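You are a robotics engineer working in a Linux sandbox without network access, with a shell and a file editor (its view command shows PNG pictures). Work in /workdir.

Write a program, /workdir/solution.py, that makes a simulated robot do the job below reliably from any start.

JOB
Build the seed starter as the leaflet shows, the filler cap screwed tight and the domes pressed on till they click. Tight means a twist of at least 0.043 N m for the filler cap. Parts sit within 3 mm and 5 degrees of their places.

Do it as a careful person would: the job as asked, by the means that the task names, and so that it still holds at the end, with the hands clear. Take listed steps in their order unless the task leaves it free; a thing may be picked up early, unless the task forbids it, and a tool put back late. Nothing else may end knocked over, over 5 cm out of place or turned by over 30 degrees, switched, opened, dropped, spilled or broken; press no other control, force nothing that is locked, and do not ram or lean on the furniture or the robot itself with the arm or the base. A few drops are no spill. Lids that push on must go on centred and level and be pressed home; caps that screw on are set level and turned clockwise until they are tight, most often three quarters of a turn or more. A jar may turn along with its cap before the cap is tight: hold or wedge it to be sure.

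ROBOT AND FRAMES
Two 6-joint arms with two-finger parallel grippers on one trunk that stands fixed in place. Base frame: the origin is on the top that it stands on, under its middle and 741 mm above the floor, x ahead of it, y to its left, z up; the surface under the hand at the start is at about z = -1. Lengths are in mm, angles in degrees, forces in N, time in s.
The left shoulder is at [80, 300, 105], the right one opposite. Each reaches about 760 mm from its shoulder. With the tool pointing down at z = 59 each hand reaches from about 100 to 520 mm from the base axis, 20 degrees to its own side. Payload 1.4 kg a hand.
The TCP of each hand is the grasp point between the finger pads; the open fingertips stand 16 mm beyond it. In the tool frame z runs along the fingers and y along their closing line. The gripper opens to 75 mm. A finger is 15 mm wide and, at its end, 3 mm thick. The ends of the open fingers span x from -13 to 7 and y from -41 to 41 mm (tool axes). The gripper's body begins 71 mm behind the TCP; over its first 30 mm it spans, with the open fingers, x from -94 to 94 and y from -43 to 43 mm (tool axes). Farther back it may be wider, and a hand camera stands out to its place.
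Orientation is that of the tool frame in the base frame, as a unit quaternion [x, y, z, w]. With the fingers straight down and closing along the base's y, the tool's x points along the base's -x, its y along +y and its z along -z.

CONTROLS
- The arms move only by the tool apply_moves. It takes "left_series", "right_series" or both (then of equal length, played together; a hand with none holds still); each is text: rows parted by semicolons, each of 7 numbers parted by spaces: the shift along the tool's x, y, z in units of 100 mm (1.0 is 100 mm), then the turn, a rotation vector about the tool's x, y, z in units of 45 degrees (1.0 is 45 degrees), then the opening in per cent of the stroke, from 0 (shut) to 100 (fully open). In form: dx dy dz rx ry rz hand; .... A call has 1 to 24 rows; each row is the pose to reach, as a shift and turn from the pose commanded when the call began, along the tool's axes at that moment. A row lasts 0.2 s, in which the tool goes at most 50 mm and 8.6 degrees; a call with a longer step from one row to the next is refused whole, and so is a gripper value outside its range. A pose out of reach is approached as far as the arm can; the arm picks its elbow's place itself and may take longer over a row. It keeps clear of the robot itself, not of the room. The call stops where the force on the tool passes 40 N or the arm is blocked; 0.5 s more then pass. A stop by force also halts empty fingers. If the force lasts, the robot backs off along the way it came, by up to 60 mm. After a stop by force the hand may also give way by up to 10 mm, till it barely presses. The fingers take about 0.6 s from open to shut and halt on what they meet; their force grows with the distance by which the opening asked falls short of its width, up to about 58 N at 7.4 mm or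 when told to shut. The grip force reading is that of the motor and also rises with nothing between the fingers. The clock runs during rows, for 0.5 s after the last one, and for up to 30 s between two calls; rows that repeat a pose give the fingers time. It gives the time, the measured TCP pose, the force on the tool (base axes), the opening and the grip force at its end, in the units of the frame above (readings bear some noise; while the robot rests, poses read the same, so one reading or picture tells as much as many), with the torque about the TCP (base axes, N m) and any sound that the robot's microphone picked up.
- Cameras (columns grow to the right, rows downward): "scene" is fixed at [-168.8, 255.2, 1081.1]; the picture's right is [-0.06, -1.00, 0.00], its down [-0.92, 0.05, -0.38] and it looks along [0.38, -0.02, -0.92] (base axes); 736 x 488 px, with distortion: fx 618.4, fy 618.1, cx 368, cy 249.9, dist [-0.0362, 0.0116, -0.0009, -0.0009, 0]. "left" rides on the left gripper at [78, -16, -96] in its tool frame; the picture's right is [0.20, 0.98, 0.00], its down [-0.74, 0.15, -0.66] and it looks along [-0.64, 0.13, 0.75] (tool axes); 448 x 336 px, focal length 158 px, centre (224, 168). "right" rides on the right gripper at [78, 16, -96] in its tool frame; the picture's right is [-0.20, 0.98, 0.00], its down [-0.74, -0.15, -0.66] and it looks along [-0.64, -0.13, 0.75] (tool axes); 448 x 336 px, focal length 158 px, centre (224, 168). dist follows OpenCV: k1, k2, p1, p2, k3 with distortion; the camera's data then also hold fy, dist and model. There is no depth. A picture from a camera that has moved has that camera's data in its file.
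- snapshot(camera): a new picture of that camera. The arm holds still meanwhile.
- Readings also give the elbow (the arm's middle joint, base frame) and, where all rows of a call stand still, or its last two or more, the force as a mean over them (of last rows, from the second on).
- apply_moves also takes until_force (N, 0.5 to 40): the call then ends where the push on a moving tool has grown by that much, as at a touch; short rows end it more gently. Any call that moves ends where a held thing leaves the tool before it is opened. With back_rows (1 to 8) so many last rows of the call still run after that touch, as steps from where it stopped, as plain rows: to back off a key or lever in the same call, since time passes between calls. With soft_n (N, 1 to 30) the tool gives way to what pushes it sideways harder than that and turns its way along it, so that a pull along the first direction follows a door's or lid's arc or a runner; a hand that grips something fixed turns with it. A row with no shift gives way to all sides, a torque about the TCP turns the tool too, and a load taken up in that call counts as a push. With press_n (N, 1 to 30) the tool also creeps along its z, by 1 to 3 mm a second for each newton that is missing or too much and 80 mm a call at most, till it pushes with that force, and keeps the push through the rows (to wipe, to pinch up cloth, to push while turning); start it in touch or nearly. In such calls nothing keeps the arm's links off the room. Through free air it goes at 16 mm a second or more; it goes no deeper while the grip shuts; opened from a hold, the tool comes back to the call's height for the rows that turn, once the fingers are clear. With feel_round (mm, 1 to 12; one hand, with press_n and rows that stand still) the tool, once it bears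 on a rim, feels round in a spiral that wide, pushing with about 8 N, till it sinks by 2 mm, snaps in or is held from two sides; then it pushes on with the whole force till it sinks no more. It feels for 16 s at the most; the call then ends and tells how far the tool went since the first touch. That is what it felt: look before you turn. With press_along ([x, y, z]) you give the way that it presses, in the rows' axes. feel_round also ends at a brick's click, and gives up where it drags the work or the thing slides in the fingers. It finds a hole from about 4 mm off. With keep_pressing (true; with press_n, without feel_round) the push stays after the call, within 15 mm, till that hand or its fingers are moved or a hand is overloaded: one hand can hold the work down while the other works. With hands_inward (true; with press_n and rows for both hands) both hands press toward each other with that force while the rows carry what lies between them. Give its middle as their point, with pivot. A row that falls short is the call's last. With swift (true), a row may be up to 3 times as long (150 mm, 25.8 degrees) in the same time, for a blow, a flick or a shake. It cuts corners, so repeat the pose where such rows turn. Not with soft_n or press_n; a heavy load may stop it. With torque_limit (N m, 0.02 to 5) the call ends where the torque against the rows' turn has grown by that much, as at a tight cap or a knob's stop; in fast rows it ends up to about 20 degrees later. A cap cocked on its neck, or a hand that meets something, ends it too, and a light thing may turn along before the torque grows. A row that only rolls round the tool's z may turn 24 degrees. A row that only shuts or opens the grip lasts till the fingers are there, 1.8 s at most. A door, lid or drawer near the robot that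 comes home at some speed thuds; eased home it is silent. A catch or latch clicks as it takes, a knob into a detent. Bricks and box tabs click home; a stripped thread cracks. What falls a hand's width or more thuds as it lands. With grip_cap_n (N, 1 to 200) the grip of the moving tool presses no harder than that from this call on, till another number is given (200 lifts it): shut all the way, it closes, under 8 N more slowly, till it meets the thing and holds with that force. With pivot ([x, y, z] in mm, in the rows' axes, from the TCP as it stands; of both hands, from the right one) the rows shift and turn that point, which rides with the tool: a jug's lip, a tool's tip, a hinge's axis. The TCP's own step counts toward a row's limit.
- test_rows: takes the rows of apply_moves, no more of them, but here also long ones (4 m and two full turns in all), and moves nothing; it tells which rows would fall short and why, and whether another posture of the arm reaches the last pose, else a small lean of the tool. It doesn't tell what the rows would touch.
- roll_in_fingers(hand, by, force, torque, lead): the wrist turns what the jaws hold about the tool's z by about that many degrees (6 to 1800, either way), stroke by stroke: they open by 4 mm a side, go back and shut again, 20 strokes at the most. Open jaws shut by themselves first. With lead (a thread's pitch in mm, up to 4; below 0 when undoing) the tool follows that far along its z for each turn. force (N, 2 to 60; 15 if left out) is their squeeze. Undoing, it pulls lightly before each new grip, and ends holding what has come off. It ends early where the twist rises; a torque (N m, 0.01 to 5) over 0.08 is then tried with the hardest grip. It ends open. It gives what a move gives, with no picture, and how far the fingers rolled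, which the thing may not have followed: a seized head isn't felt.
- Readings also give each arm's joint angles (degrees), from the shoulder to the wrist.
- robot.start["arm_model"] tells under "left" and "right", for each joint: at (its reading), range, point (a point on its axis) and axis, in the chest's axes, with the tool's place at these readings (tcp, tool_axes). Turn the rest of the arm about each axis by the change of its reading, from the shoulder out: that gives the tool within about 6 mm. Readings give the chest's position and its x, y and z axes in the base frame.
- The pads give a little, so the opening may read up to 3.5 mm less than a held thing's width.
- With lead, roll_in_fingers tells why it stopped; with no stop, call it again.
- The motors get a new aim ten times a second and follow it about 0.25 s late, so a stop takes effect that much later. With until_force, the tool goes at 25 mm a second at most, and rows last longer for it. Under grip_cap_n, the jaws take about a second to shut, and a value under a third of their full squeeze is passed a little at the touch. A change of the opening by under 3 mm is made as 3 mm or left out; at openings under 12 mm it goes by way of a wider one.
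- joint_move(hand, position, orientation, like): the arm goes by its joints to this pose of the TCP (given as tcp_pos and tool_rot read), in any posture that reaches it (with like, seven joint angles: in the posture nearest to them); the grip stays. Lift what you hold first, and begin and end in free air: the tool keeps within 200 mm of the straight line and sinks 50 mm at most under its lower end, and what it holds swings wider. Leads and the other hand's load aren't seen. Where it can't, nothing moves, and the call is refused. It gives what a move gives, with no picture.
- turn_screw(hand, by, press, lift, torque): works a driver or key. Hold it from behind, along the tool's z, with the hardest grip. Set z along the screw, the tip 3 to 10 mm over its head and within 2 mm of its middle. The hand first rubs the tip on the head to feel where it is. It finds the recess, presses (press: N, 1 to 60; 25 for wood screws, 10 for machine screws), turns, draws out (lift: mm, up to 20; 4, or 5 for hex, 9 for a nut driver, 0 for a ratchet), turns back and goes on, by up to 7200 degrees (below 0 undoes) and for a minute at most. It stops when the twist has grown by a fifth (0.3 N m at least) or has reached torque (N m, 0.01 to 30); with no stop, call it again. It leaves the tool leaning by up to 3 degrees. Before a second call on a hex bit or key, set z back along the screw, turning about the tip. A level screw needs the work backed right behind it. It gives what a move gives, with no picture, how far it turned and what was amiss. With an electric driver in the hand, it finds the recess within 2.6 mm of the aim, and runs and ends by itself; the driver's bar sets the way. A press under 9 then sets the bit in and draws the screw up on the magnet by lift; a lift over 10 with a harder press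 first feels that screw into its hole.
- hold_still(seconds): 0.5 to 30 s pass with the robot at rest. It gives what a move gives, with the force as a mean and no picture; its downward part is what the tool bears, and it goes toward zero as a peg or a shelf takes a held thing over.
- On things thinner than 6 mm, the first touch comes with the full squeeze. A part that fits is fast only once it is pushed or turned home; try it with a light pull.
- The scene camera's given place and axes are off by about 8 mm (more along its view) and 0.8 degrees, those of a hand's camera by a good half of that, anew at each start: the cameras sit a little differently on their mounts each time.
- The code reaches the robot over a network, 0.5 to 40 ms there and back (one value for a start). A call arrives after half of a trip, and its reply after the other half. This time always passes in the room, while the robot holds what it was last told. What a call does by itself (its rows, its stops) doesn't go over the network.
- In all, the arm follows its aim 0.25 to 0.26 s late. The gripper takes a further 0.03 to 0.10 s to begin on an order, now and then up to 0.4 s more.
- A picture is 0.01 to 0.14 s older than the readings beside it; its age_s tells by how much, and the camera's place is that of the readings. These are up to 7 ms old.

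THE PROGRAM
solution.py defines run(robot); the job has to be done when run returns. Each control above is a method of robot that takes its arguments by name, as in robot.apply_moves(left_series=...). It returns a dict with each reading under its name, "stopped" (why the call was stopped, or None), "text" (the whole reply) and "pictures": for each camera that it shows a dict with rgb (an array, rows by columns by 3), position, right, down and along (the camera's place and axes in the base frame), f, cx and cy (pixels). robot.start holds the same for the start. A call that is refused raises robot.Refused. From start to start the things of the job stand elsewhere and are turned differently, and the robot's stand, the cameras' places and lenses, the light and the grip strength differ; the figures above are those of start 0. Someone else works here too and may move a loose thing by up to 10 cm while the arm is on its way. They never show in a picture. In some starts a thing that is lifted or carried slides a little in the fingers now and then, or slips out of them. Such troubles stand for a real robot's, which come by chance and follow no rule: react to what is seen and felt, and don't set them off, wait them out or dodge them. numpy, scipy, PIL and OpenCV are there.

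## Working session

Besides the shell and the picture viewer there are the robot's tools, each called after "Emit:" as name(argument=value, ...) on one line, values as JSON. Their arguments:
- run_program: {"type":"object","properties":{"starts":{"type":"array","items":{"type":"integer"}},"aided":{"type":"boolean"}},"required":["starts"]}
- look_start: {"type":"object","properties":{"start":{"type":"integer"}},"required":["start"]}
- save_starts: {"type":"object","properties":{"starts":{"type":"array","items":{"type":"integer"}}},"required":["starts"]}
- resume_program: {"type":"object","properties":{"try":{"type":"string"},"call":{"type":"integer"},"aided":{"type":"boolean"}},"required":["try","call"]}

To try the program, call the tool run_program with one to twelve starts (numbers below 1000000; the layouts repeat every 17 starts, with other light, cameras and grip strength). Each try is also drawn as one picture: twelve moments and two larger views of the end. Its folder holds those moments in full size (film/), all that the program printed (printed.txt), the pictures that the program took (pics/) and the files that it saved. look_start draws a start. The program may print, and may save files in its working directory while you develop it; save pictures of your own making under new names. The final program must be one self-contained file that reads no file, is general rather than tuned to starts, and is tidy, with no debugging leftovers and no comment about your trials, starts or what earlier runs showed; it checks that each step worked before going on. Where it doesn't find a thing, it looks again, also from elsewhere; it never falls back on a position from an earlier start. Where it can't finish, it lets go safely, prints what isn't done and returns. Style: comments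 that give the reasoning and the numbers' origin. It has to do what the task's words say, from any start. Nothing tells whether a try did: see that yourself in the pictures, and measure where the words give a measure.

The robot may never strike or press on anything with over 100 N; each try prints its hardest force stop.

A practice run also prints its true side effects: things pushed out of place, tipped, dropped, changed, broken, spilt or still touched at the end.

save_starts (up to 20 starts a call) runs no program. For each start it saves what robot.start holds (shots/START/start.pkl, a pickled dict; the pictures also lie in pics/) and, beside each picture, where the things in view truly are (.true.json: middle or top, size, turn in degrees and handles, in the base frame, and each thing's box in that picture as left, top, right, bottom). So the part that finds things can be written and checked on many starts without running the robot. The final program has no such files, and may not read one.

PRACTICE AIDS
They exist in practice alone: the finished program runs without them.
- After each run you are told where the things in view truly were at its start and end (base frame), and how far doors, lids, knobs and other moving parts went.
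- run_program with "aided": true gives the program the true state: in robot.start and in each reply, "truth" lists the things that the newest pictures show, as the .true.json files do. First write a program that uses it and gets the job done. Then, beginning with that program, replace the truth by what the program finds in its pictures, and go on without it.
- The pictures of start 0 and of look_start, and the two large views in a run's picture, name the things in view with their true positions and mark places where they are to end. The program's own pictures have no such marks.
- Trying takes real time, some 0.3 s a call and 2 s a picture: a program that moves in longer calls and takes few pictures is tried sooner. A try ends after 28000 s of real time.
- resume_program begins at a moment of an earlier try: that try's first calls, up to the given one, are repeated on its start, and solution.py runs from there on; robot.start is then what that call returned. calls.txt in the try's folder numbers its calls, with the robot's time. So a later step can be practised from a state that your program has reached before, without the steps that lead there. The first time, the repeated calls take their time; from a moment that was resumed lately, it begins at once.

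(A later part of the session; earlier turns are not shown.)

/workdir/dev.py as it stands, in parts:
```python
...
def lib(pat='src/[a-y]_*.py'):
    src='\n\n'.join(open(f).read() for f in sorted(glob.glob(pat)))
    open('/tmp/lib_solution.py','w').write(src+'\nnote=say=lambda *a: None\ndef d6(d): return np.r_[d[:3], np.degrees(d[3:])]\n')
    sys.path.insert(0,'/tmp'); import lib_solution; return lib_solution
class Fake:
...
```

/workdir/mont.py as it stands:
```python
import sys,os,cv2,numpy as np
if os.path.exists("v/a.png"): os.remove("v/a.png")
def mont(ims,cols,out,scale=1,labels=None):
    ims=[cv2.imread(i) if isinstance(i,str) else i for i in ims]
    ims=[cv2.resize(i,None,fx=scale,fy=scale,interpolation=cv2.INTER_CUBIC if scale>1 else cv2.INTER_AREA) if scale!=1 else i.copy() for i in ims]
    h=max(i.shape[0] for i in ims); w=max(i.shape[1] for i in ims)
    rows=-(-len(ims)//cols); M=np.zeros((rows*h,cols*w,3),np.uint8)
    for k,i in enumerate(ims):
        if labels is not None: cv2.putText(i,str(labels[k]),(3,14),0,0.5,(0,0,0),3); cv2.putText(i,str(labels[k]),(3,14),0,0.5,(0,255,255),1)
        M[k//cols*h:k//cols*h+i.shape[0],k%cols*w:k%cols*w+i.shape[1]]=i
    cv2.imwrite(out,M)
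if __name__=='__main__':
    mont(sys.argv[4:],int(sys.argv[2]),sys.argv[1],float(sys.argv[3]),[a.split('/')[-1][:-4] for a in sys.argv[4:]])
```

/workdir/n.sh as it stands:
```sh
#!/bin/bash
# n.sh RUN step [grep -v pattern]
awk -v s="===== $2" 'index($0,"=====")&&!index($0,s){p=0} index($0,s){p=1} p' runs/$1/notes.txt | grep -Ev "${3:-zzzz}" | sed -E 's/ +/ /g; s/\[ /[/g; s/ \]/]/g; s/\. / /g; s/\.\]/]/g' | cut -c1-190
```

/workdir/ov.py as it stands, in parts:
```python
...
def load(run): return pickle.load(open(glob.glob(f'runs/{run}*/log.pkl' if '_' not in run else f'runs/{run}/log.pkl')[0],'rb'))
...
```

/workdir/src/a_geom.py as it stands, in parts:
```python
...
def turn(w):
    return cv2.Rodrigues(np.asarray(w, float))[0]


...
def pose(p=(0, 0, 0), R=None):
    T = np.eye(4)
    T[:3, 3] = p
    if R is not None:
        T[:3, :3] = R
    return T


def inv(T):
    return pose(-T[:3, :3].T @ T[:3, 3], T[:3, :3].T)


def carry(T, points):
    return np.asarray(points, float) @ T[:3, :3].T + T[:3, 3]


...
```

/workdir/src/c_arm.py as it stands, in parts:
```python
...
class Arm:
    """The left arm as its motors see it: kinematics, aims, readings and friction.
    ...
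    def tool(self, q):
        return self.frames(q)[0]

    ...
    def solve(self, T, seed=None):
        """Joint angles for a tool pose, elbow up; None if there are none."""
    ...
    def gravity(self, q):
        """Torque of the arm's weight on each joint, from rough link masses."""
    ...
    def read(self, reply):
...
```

```bash
cd /workdir && ./n.sh 019_start4 cap 'realign|look|settle' | tail -22; ./n.sh 019_start4 mast realign | tail -22;  ./n.sh 019_start4 lamp | head -60
```

```text
[138] cap [95.1 -0.1 22.3] 0.05 [0 -0.2 0.5]
[141] turn 2 21.12 [-2.9 0.2 15.6] [-5 2.4 -0.2] [22 -3 7] 33.30
[142] turn 2 -10.01 [-3.3 -0.1 15.4] [6.5 -1.5 1.7] [28 4 9] 33.30
[143] turn 2 -41.30 [-2.5 -0.6 15.1] [5.9 -1.7 2] [18 -1 6] 33.30
[144] turn 2 -73.61 [-3 -1.1 14.8] [4.7 -1.5 1.8] [2 -9 7] 33.30
[150] cap [95.2 -0 20.8] 0.13 [-0.1 -0.1 0.5]
[153] turn 3 20.98 [-2.5 -0.1 15.7] [-5.1 0.8 -0.3] [20 -3 6] 34.20
[154] turn 3 -10.10 [-2.4 0.2 15.4] [5.7 -1.3 2.1] [22 -2 11] 34.20
[155] turn 3 -40.88 [-2.2 0 15.3] [5.5 -0.6 2.7] [16 0 13] 34.20
[156] turn 3 -71.78 [-3.5 0.8 14.9] [3.2 -1.7 1.8] [5 -4 26] 34.20
[162] cap [95.3 -0.1 19.6] -0.00 [-0.2 -0.3 0.5]
[165] turn 4 21.41 [-3.4 0.2 16.4] [-4.4 1.6 0.6] [9 -7 16] 34.20
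[166] turn 4 -8.69 [-7.1 0 15.8] [5.5 -0.6 2.1] [15 2 20] 33.70
[167] turn 4 -38.10 [1.6 -0.3 15.7] [3.9 -1.2 2.5] [12 -10 30] 33.70
[168] turn 4 -68.88 [-3.9 -0.6 15.9] [3.4 -0.5 2.9] [-7 0 30] 33.70
[174] cap [95.3 -0.1 19.8] -0.04 [-0.3 -0.3 0.5]
[177] turn 5 21.90 [-2 0.2 16] [-5.6 1.7 -0.9] [5 -9 15] 34.20
[178] turn 5 -8.39 [-4.4 0.1 15.7] [5.2 -0.7 1.1] [10 3 17] 33.70
[179] turn 5 -38.47 [-3.6 0.3 15.4] [4.1 -1.2 2.7] [9 -4 24] 33.70
[180] turn 5 -69.01 [-1.5 -0 15.2] [3.9 -1.6 2.6] [9 2 28] 33.80
[186] cap [95.3 -0.1 19.7] -0.07 [-0.3 -0.3 0.5]
[192] cap True 56.11 0.81 0.95
[424] settle False 8 [0.6 0.1 -6.7 0 -0.2 -0.4] -> [-0.7 2.4 -4.7 0.3 0.1 -0.4]
[425] look#121 0.88 mast:49/0.81/0.50 | err [-2.6 -2.3 1.1] true 455 309 180 tilt 0 yaw -98
[433] settle False 8 [-1 2.3 -4.7 0.2 0.2 -0.6] -> [-0.2 0.6 -6.2 -0.2 0.3 -0.7]
[435] look#122 0.87 mast:49/0.78/0.50 | err [-2.9 -2.9 1.1] true 456 310 174 tilt 1 yaw -98
[435] probe -1.30 [-3.3 -0.6 -0.2]
[438] look#123 0.87 mast:49/0.79/0.50 | err [-1.9 -2.3 1.5] true 454 310 180 tilt 1 yaw -98
[446] settle False 8 [-0.1 1 -5 0.1 -0.3 -0.3] -> [1 -0.2 -6.4 -0 -0.6 1.3]
[447] look#124 0.86 mast:49/0.75/0.50 | err [-2.4 -2.5 1] true 454 311 182 tilt 1 yaw -100
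[455] settle False 8 [0.9 0.1 -6.5 -0 -0.6 1.3] -> [-0 0.2 -6.9 0.1 -0.4 0.9]
[457] look#125 0.84 mast:49/0.77/0.50 | err [-2.5 -2.3 2.2] true 456 311 175 tilt 2 yaw -100
[457] probe 0.65 [-5 -1.6 -0.4]
[460] look#126 0.85 mast:49/0.79/0.50 | err [-2.1 -2.7 2] true 455 312 183 tilt 1 yaw -99
[465] settle True 5 [-0.2 -1 -8.4 -0.2 -0.1 -0.2] -> [-0.2 -0.2 -7.9 -0.3 0.1 -0.4]
[466] look#127 0.86 mast:49/0.79/0.50 | err [-2.3 -2.8 1.6] true 455 311 183 tilt 1 yaw -98
[466] settle True 0 [-0.4 -0.3 -8 -0.4 0.1 -0.5] -> [-0.4 -0.3 -8 -0.4 0.1 -0.5]
[468] look#128 0.82 mast:43/0.73/0.50 | err [-1.8 -1.9 1.7] true 458 310 169 tilt 2 yaw -98
[468] probe -5.88 [-0.2 0.7 1.1]
[470] lowered -42.18 [-8.7 -0.1 14.5]
[471] push 8 -41.89 [-0.5 -0.8 12.7]
[472] push 15 -42.84 [-1.3 0.6 16.9]
[476] look#129 0.81 | err [-3.3 -2.3 -24.1] true 455 311 133 tilt 0 yaw -97
[476] mast True 57.42 0.58 0.50
[476] ===== lamp call 476
[476] turn round 40.84 [-249 -129.5] 35.00 [-31.9 -29.5 19.3]
[478] look#130 0.83 | err [-2.7 -1.6 1.1] true 365 604 17 tilt 0 yaw 174
[480] look#131 0.83 | err [-2.8 -1.7 1.1] true 365 604 17 tilt 0 yaw 174
[482] settle False 2 [-2.9 -2.7 -1.7 -0.6 0.6 -0.1] -> [-2.6 -1.2 -4 -0.8 0.7 -0.2]
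[486] settle False 3 [-0.6 0.9 -1.9 0.1 0.2 -0] -> [1.2 1.5 0.3 0.2 -0.4 -0.2]
[489] realign lamp 1.05 1.18 [-0.2 0.3 0.1 0.4 0.2 -0.4]
[489] look#132 0.81 lamp:208/0.76/0.72 | err [-2.3 -2 0.1] true 366 603 44 tilt 0 yaw 173
[492] realign lamp 0.80 0.88 [0.2 0.9 -1 1.5 0.6 0.4]
[492] look#133 0.80 lamp:208/0.78/0.64 | err [-2.6 -1.4 0.8] true 286 578 32 tilt 1 yaw -61
[496] grip 40.46 [-52.1 11.1 121.2 14.6 77 -19.6]
[498] look#134 0.75 | err [-1.7 -0.5 1.1] true 286 575 17 tilt 0 yaw -61
[500] realign lamp 0.89 0.99 [0.1 0.4 0.2 -0 -0 -0.1]
[500] look#135 0.73 | err [-1.6 -0.5 1.2] true 286 575 17 tilt 0 yaw -61
[500] settle True 0 [1.2 1.9 1.8 0.5 -0.3 -0.3] -> [1.2 1.9 1.8 0.5 -0.3 -0.3]
[502] settle True 1 [2.1 0.3 0.2 0.3 -0.3 0] -> [-0.6 1.1 -0.7 0.4 0.3 0.1]
[505] realign lamp 0.92 1.02 [-0.9 0.2 0.5 -0.4 0.8 -0.4]
[505] look#136 0.73 lamp:199/0.71/0.67 | err [-2.2 -1.6 1.2] true 285 573 42 tilt 1 yaw -62
[505] in hand [0.1 0 0.6 0.3 -0.6 0.1] 27.90
[507] realign lamp 0.92 0.91 [-0.1 -0.3 -0.1 0.1 0.2 0.2]
[507] look#137 0.75 lamp:198/0.69/0.67 | err [-1.5 -2.6 1.8] true 415 317 242 tilt 0 yaw -97
[509] realign lamp 0.29 0.94 [-1.6 -0.2 -2.9 0.1 2.9 0.7]
[509] look#138 0.75 lamp:203/0.72/0.72 | err [-2.6 -2.9 0.1] true 424 308 241 tilt 9 yaw -97
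[510] settle True 1 [0.4 0.1 -8.2 1.2 -1.8 -1] -> [3 0.4 -7.7 1.2 1.2 -0.4]
[511] touch [5 2.6 9.1] [-7.2 2.1 4]
[512] slid [2.9 2 8.7] [-3.5 -1.8 3.5]
[513] half [1.1 -0.6 7.3] [2.8 -1 9]
[515] realign lamp 0.18 0.87 [-3.5 0.2 4.1 0.4 3.8 0.1]
[515] look#139 0.70 lamp:189/0.64/0.65 | err [-2 -2.7 1.1] true 413 317 230 tilt 5 yaw -96
[515] probe 8.73 [2.7 -0.7 9.2]
[518] realign lamp 0.28 0.94 [-1.1 -0.3 -1.5 -0.5 -0.7 0.2]
[518] realign tank 0.66 1.04 [2.5 -0 -1.1 -0.2 0.1 0.9]
[518] look#140 0.76 lamp:194/0.75/0.70 | err [-2.2 -3.6 0.8] true 422 308 235 tilt 7 yaw -97
[519] settle False 1 [4.1 1.1 -4.2 2.6 0.1 0.7] -> [3.3 3.6 -5.3 1.8 0.2 0.1]
[520] touch [7.6 3 6.1] [-6.2 5.9 0.3]
[521] slid [5.3 1.1 5.9] [-5.9 -0.1 0]
[522] half [2.6 -2.8 3.6] [4.1 -1.1 6.2]
[524] realign lamp 0.19 0.84 [-3.2 0.6 4.1 0.5 3.1 -0]
[524] look#141 0.63 lamp:185/0.62/0.64 | err [-1.8 -2.8 0.9] true 415 315 227 tilt 4 yaw -97
[524] probe 5.31 [2.8 -1 7.4]
[527] realign lamp 0.25 0.93 [-0.6 0.4 -2.6 -1 -1.7 -0.7]
[527] realign tank 0.95 1.08 [1 0 -0.4 -0.1 0 0.6]
[527] look#142 0.67 lamp:188/0.73/0.72 | err [-3 -3.8 0.5] true 430 306 233 tilt 7 yaw -100
[528] settle False 1 [-7.4 3.3 -2.4 1.8 1.6 -3] -> [-9.4 9.5 -3.3 2.1 1.9 0.3]
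[529] touch [12.8 15.9 4.3] [-3.6 2.9 -1.9]
[530] slid [10.4 15.9 3.9] [-5 -1.7 -2.8]
[531] half [6.2 10.4 3.3] [6.1 -1.8 4.7]
[533] realign lamp 0.22 0.88 [-3.9 0.2 5.2 1.3 3.9 1]
[533] realign tank 0.52 0.58 [1.2 -0.9 -0.4 -0.2 0.1 0.5]
[533] look#143 0.58 lamp:183/0.59/0.64 | err [-1.6 -2.4 1.5] true 425 312 226 tilt 5 yaw -103
[533] probe 5.36 [6.9 -0.8 6.5]
[536] realign lamp 0.25 0.95 [-1.3 -0.1 -1.8 -0.7 -1.1 0.2]
[536] realign tank 0.53 0.78 [-2.3 -1.5 0 -0 0.4 3.6]
[536] look#144 0.59 lamp:190/0.66/0.66 | err [-1.6 -3.7 0.8] true 436 300 233 tilt 7 yaw -105
[537] settle False 1 [-0.8 3.3 -4.1 3.4 2.8 -0.1] -> [-0.9 6.9 -6 2.5 2.9 0.3]
[538] touch [10.5 8.6 7] [-4.4 4.3 -2.4]
[539] slid [6.2 7.9 4.9] [-4.9 0.4 -2.8]
[540] half [3.5 3 4.7] [4.3 -2.1 4.7]
[542] realign lamp 0.22 0.80 [-3.2 0.6 2.6 1 2.8 -0.3]
[542] realign tank 0.10 0.42 [6.6 -1.6 -0 0 0.1 0.8]
```

```bash
cd /workdir && cat > t5.py <<'E'
from dev import *
from ov import load
S=lib('src/[a-f]_*.py')
start,L=load(sys.argv[1]); V=[x for x in L if x['name']=='snapshot']
for n in range(0,len(V),5):
    P=V[n]['poses']; k=V[n]['scale']
    tr=V[n]['o'].get('truth') or []; tr=tr['things'] if isinstance(tr,dict) else tr
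    g=lambda nm:[np.array(t['centre'][:2]) for t in tr if t['name']==nm]
    print(n+1,V[n]['focus'],S.carry(P['tank'],(0,11.6*k,0))[:2],*g('planter tank'),P['deck'][:2,3],*g('pod deck'),(S.inv(P['tank'])@P['deck'])[:3,3],round(k*250,1))
E
python t5.py 019_start4; python ov.py 019_start4 114 116 119 121 122 129 -k 3
```

```text
1 None [393.28 317.73] [243.27 330.82] [247. 333.] [  -0.25 -139.34    0.03] 242.2
6 None [398.8  313.96] [244.24 331.16] [247. 333.] [   0.03 -143.91   -0.04] 250.2
11 pump [398.2  314.42] [400. 317.] [244.03 331.28] [247. 333.] [  -0.07 -143.49   -0.17] 249.9
16 deck [397.65 314.73] [243.91 331.4 ] [247. 333.] [   0.15 -143.06   -0.34] 249.6
21 deck [398.55 314.38] [400. 317.] [387.73 315.39] [390. 318.] [ 0.25  0.42 81.35] 249.8
26 cap [398.02 314.66] [386.97 316.36] [389. 318.] [-0.46  0.14 67.29] 249.6
31 cap [397.62 314.58] [400. 317.] [386.29 316.52] [389. 318.] [-0.66 -0.07 67.51] 249.5
36 cap [397.46 314.51] [400. 317.] [386.  316.4] [389. 318.] [-0.59 -0.14 67.62] 249.5
41 cap [397.96 314.48] [400. 317.] [386.43 315.43] [389. 317.] [ 0.25 -0.09 67.72] 249.6
46 cap [397.69 314.8 ] [400. 317.] [385.91 315.82] [388. 318.] [ 0.13 -0.29 67.72] 249.6
51 yellow basket [397.77 314.87] [386.05 315.73] [388. 318.] [ 0.29 -0.25 67.72] 249.4
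56 yellow basket [397.42 314.89] [400. 317.] [385.53 316.03] [388. 318.] [ 0.01 -0.37 67.73] 249.4
61 purple basket [397.81 314.78] [400. 317.] [386.1  315.46] [388. 318.] [ 0.46 -0.14 67.76] 249.4
66 orange basket [397.67 314.71] [385.73 315.26] [388. 318.] [ 0.6  -0.36 67.77] 249.4
71 pellet 1 [397.22 314.65] [385.17 315.34] [388. 318.] [ 0.48 -0.45 67.76] 249.3
76 pellet 1 [397.21 314.65] [400. 317.] [385.   315.12] [388. 318.] [ 0.69 -0.6  67.84] 249.2
81 pellet 2 [397.5  314.51] [400. 317.] [385.23 315.13] [388. 318.] [ 0.51 -0.74 67.81] 249.2
86 pellet 3 [397.21 314.73] [384.89 315.48] [388. 318.] [ 0.43 -0.81 67.77] 249.1
91 pellet 3 [397.14 314.63] [400. 317.] [384.58 315.32] [388. 318.] [ 0.54 -1.03 67.72] 249.0
96 dome 1 [397.31 314.61] [400. 317.] [385.32 315.88] [388. 319.] [-0.08 -0.57 67.72] 249.0
101 dome 2 [397.12 314.91] [385.37 316.47] [388. 319.] [-0.37 -0.34 67.8 ] 249.0
106 dome 2 [398.02 314.79] [400. 317.] [385.85 316.53] [388. 319.] [-0.48 -0.8  67.88] 249.0
111 dome 3 [397.8  314.89] [400. 317.] [385.74 316.57] [388. 319.] [-0.41 -0.71 67.88] 249.0
116 mast [397.42 314.73] [385.31 316.42] [388. 319.] [-0.39 -0.76 67.87] 249.0
121 mast [397.15 314.7 ] [385.48 316.66] [388. 319.] [-0.68 -0.34 67.88] 249.0
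126 mast [397.11 314.9 ] [386.38 316.74] [388. 319.] [-0.66  0.6  67.88] 249.0
131 lamp [396.62 314.71] [386.09 316.37] [388. 319.] [-0.54  0.84 67.85] 249.0
136 lamp [397.45 314.72] [386.93 316.39] [388. 319.] [-0.58  0.87 67.81] 248.9
141 lamp [399.46 314.48] [388.87 316.5 ] [391. 319.] [-0.75  0.73 67.81] 248.9
146 lamp [416.13 312.57] [406.39 316.75] [411. 316.] [-0.76  0.92 67.82] 248.9
151 lamp [431.13 311.56] [422.02 316.83] [427. 317.] [-0.89  1.   67.82] 248.9
```

View /workdir/v/a.png

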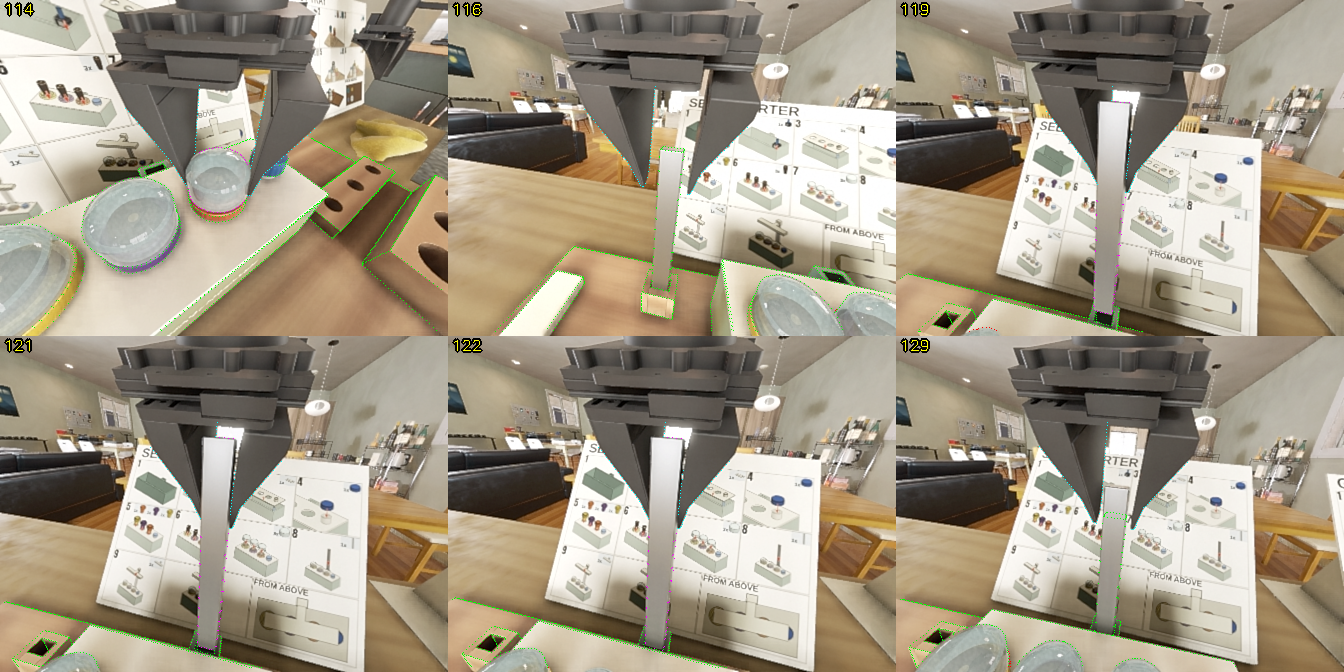

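```bash
cd /workdir && cat > t6.py <<'E'
from dev import *
from ov import load
S=lib('src/[a-f]_*.py')
def calls(run):
    start,L=load(run); a=S.Arm(Fake(start)); aim=None; out=[]
    for i,x in enumerate(L):
        if x['name']=='snapshot': aim=x['aim']; continue
        q0=a.q.copy(); a.read(x['o'])
        if x['name']!='apply_moves' or aim is None: aim=None; continue
        T=a.tool(aim); aims=[aim]
        for r in x['kw']['left_series'].split(';'):
            v=np.array(r.split(),float); aims.append(a.solve(T@S.pose(v[:3]*100,S.turn(np.radians(v[3:6]*45))),aims[-1]))
        aim=aims[-1]; out.append(dict(n=i+1,q0=q0,q=a.q.copy(),aims=np.array(aims),F=a.force,g=a.gravity(a.q),gap=a.gap))
    return out
if __name__=='__main__':
    C=calls(sys.argv[1]); pickle.dump(C,open(f'/tmp/calls_{sys.argv[1]}.pkl','wb'))
    for c in C:
        if int(sys.argv[2])<=c['n']<=int(sys.argv[3]):
            A=c['aims']; f=lambda j: ('   .     ' if abs(A[:,j]-A[0,j]).max()<.02 else f"{'R' if (A[-1,j]-A[1,j])*(A[1,j]-A[0,j])<-1e-3 else ' '}{A[-1,j]-c['q0'][j]:+5.2f}   ")[:7]+f"{c['q'][j]-c['q0'][j]:+5.2f} {A[-1,j]-c['q'][j]:+5.2f}"
            print(c['n'],*[f(j) for j in range(6)],sep='|')
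E
python t6.py 019_start4 416 456; python t6.py 019_start18 398 417
```

```text
417|   .   -0.00 +0.54|   .   -0.08 -1.91|   .   +0.13 +0.56|   .   -0.08 -1.41| -1.85 -0.87 -0.98| -2.45 -1.70 -0.75
418|   .   +0.01 +0.53|   .   -0.10 -1.80|   .   +0.17 +0.39|   .   -0.13 -1.28| +1.74 +0.50 +1.24|   .   -0.32 -0.44
419|   .   -0.03 +0.56|R-1.99 -0.09 -1.90|   .   +0.40 -0.01|   .   -0.22 -1.05|   .   -0.00 +1.24|   .   -0.08 -0.36
420|   .   +0.00 +0.56|R-2.21 +0.11 -2.32|   .   +0.00 -0.01|   .   +0.01 -1.06|R-1.52 -0.41 -1.11|   .   -0.04 -0.32
421|   .   +0.04 +0.52|R-2.42 -0.06 -2.36|   .   -0.03 +0.02|R-1.51 +0.00 -1.51| +2.13 +0.80 +1.33| +2.57 +1.43 +1.14
422|   .   -0.03 +0.55|R-2.44 -0.94 -1.50|   .   +0.02 -0.00|R-1.55 +0.10 -1.66|   .   +0.24 +1.09|R-1.09 -0.32 -0.77
423|   .   +0.01 +0.54| +1.99 +0.48 +1.51|   .   +0.48 -0.48| -1.80 -0.73 -1.07|   .   -0.02 +1.11| +1.79 +1.03 +0.76
424|   .   +0.13 +0.41|   .   +0.42 +1.09|   .   +0.02 -0.50|   .   +0.02 -1.08|R+1.36 -0.04 +1.40|   .   +0.19 +0.57
426|   .   +0.16 +0.25|R-2.54 -0.62 -1.91|   .   -0.11 -0.40|   .   -0.00 -1.08| +1.72 +0.82 +0.90|   .   +0.09 +0.48
427|   .   -0.01 +0.26|   .   -0.58 -1.33|   .   +0.03 -0.43|R+1.28 +0.03 +1.25|   .   +0.04 +0.86|R+1.18 +0.30 +0.88
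428|   .   -0.05 +0.31| +2.12 +1.29 +0.83|   .   +0.09 -0.52|   .   +0.11 +1.14|   .   -0.07 +0.93|R+1.07 +0.11 +0.97
429|   .   +0.06 +0.25| -2.68 -1.50 -1.19|   .   -0.11 -0.40|   .   +0.08 +1.06|   .   +0.03 +0.90|   .   +0.29 +0.67
430|   .   -0.07 +0.32| +2.30 +0.73 +1.57|   .   +0.12 -0.52|   .   -0.07 +1.13|   .   -0.02 +0.91| -1.32 -0.79 -0.53
431|   .   +0.00 +0.32|R+1.60 +0.90 +0.71|   .   -0.01 -0.52|   .   -0.01 +1.15|R-1.63 -0.47 -1.16|   .   -0.05 -0.49
432|   .   -0.04 +0.36|R-2.58 -0.11 -2.47|   .   -0.12 -0.39|   .   +0.07 +1.07|   .   -0.21 -0.96|R+1.24 +0.04 +1.20
433|   .   +0.05 +0.32| -2.62 -0.50 -2.12|   .   +0.02 -0.41|   .   +0.01 +1.06|   .   +0.02 -0.97|   .   +0.08 +1.12
434|   .   +0.01 +0.30| +3.06 +1.32 +1.73|   .   +0.10 -0.51|   .   -0.12 +1.18|   .   -0.14 -0.84|   .   +0.02 +1.10
436|   .   +0.00 +0.30| -3.34 -1.13 -2.21|   .   -0.12 -0.40|   .   +0.19 +0.99|   .   +0.02 -0.85|   .   +0.17 +0.93
437| -1.14 -0.64 -0.50| +1.60 +0.77 +0.82| -2.18 -0.89 -1.28| +1.83 +0.61 +1.22| -1.79 -0.67 -1.12| -1.94 -1.05 -0.88
439|   .   +0.01 -0.51|R-2.58 -0.60 -1.98|   .   -0.60 -0.69|   .   +0.32 +0.90|   .   -0.03 -1.09| -1.18 -0.52 -0.67
440|   .   -0.06 -0.45|R+1.75 +1.22 +0.53|   .   +0.09 -0.78|   .   -0.03 +0.93|   .   -0.00 -1.08|   .   -0.02 -0.64
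441|   .   +0.04 -0.49|R-2.88 -1.18 -1.70|   .   -0.08 -0.69|   .   +0.02 +0.90|   .   -0.00 -1.08|R+1.34 +0.72 +0.62
442|   .   -0.01 -0.48|R+1.51 +1.07 +0.44|   .   +0.09 -0.78|   .   -0.01 +0.91|   .   -0.00 -1.08| -1.40 -0.61 -0.79
443|   .   +0.02 -0.50| -2.71 -0.17 -2.54|   .   -0.19 -0.59|   .   +0.10 +0.81|   .   +0.01 -1.08|   .   -0.20 -0.59
444|   .   -0.18 -0.32|R-2.56 -0.77 -1.79|   .   -0.58 -0.01|   .   +0.11 +0.70|   .   -0.10 -0.98|   .   -0.01 -0.58
445|   .   -0.02 -0.30| +1.69 +1.05 +0.64|   .   +0.09 -0.09| +1.52 +0.40 +1.12|   .   -0.01 -0.97| +1.50 +0.52 +0.97
446|   .   +0.01 -0.31|R-2.47 -0.20 -2.27|   .   -0.08 -0.01|   .   +0.22 +0.90| -1.70 -0.58 -1.12| -2.10 -1.51 -0.59
448|   .   +0.01 -0.32|R-2.24 -0.40 -1.84|   .   -0.01 -0.00|R-1.62 -0.10 -1.53|   .   -0.02 -1.11|   .   -0.03 -0.57
449|   .   -0.02 -0.30|R+1.22 +0.60 +0.62|   .   +0.08 -0.08|R-1.61 -0.01 -1.60|   .   -0.00 -1.10|   .   +0.03 -0.60
450|   .   +0.02 -0.33|R-2.42 -0.70 -1.73|   .   -0.09 +0.01|R-1.71 -0.22 -1.49|   .   +0.02 -1.12|   .   -0.04 -0.56
451|   .   -0.03 -0.30|R+1.31 +0.03 +1.28|   .   +0.11 -0.10|   .   -0.32 -1.17| +2.03 +0.72 +1.31| +2.27 +1.62 +0.64
452|   .   +0.02 -0.32| +1.39 +0.45 +0.94|   .   -0.03 -0.07| +1.47 +0.09 +1.37|   .   +0.07 +1.23| -1.36 -0.59 -0.77
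453|   .   -0.00 -0.31|   .   -0.01 +0.95|   .   +0.02 -0.08|R+1.49 -0.24 +1.74|   .   +0.09 +1.15|   .   -0.22 -0.55
454|   .   -0.03 -0.28|   .   +0.12 +0.83|   .   +0.00 -0.09| +1.87 +0.59 +1.28|   .   +0.10 +1.05| +1.46 +0.44 +1.02
455|   .   +0.02 -0.29|   .   +0.01 +0.82|   .   +0.01 -0.10|   .   -0.01 +1.29| -2.07 -0.88 -1.19| -1.76 -0.82 -0.94
456|   .   +0.00 -0.30| +2.78 +1.11 +1.68|   .   -0.09 -0.00|   .   +0.10 +1.19|   .   -0.11 -1.08|   .   -0.21 -0.74
398| -0.93 -0.41 -0.52| -3.26 -1.31 -1.95| +6.21 +4.89 +1.32| -5.53 -3.71 -1.82| -1.53 -0.47 -1.06| +0.60 -0.01 +0.61
400|   .   -0.21 -0.32|R-2.12 -0.11 -2.01|   .   +0.09 +1.22|   .   -0.11 -1.71| -1.62 -0.53 -1.09| -2.14 -1.66 -0.47
401|   .   +0.01 -0.32|R-2.14 -0.80 -1.34|   .   +0.81 +0.41|   .   -0.39 -1.32| -1.32 -0.38 -0.95| +1.41 +0.67 +0.74
402|   .   +0.09 -0.42|   .   -0.03 -1.31|   .   +0.05 +0.36|R-1.76 +0.25 -2.01|   .   -0.08 -0.86|   .   +0.30 +0.43
403|   .   -0.06 -0.35|   .   -0.05 -1.26|   .   +0.02 +0.34| -2.23 -0.69 -1.54| +1.48 +0.48 +1.00|   .   -0.10 +0.53
404|   .   -0.01 -0.34|   .   +0.00 -1.27|   .   +0.03 +0.31|   .   -0.06 -1.48| +1.42 +0.81 +0.62| +1.95 +1.10 +0.86
405|   .   +0.06 -0.40|   .   +0.02 -1.28|   .   -0.01 +0.32|   .   +0.07 -1.54|R-1.48 -0.10 -1.37| +1.31 +0.73 +0.58
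406|   .   -0.07 -0.33|   .   +0.07 -1.35|   .   -0.12 +0.44|   .   +0.00 -1.54| -1.59 -0.69 -0.90| -1.35 -0.43 -0.93
407|   .   -0.03 -0.30|   .   -0.09 -1.26|   .   +0.11 +0.32|   .   -0.09 -1.45|R+1.35 +0.29 +1.07|   .   -0.38 -0.55
409|   .   +0.06 -0.35|R+1.35 +0.81 +0.54|   .   +0.10 +0.22|   .   -0.09 -1.36| +1.26 +0.42 +0.85| +1.86 +1.04 +0.82
410|   .   -0.03 -0.33| -2.47 -0.60 -1.88|   .   -0.12 +0.34|   .   +0.07 -1.43|   .   +0.16 +0.68|   .   +0.15 +0.67
411|   .   -0.02 -0.31|   .   +0.07 -1.95|   .   -0.09 +0.43|   .   +0.12 -1.56|R-1.52 -0.28 -1.24|   .   -0.09 +0.76
412|   .   +0.02 -0.33|   .   +0.00 -1.95|   .   -0.00 +0.43|   .   -0.00 -1.55| -1.36 +0.00 -1.37|   .   +0.07 +0.68
413|   .   +0.01 -0.35|   .   -0.57 -1.38|   .   +0.00 +0.43|   .   -0.02 -1.54|R-1.37 -0.19 -1.18|   .   +0.11 +0.58
414|   .   -0.01 -0.34| +1.41 +0.48 +0.93|   .   +0.19 +0.24|   .   -0.09 -1.45|   .   -0.31 -0.87|R-0.99 -0.20 -0.79
415|   .   -0.01 -0.33|   .   -0.02 +0.95|   .   +0.03 +0.21|   .   -0.05 -1.40|   .   +0.03 -0.90| -1.65 -0.89 -0.76
416|   .   -0.00 -0.33|   .   +0.04 +0.91|   .   +0.01 +0.20|   .   -0.00 -1.40|R+1.37 +0.26 +1.12| +1.48 +0.79 +0.69
417|   .   +0.04 -0.37| +2.84 +1.66 +1.18|   .   +0.08 +0.12|   .   -0.10 -1.30|   .   +0.40 +0.71|   .   +0.10 +0.59
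```

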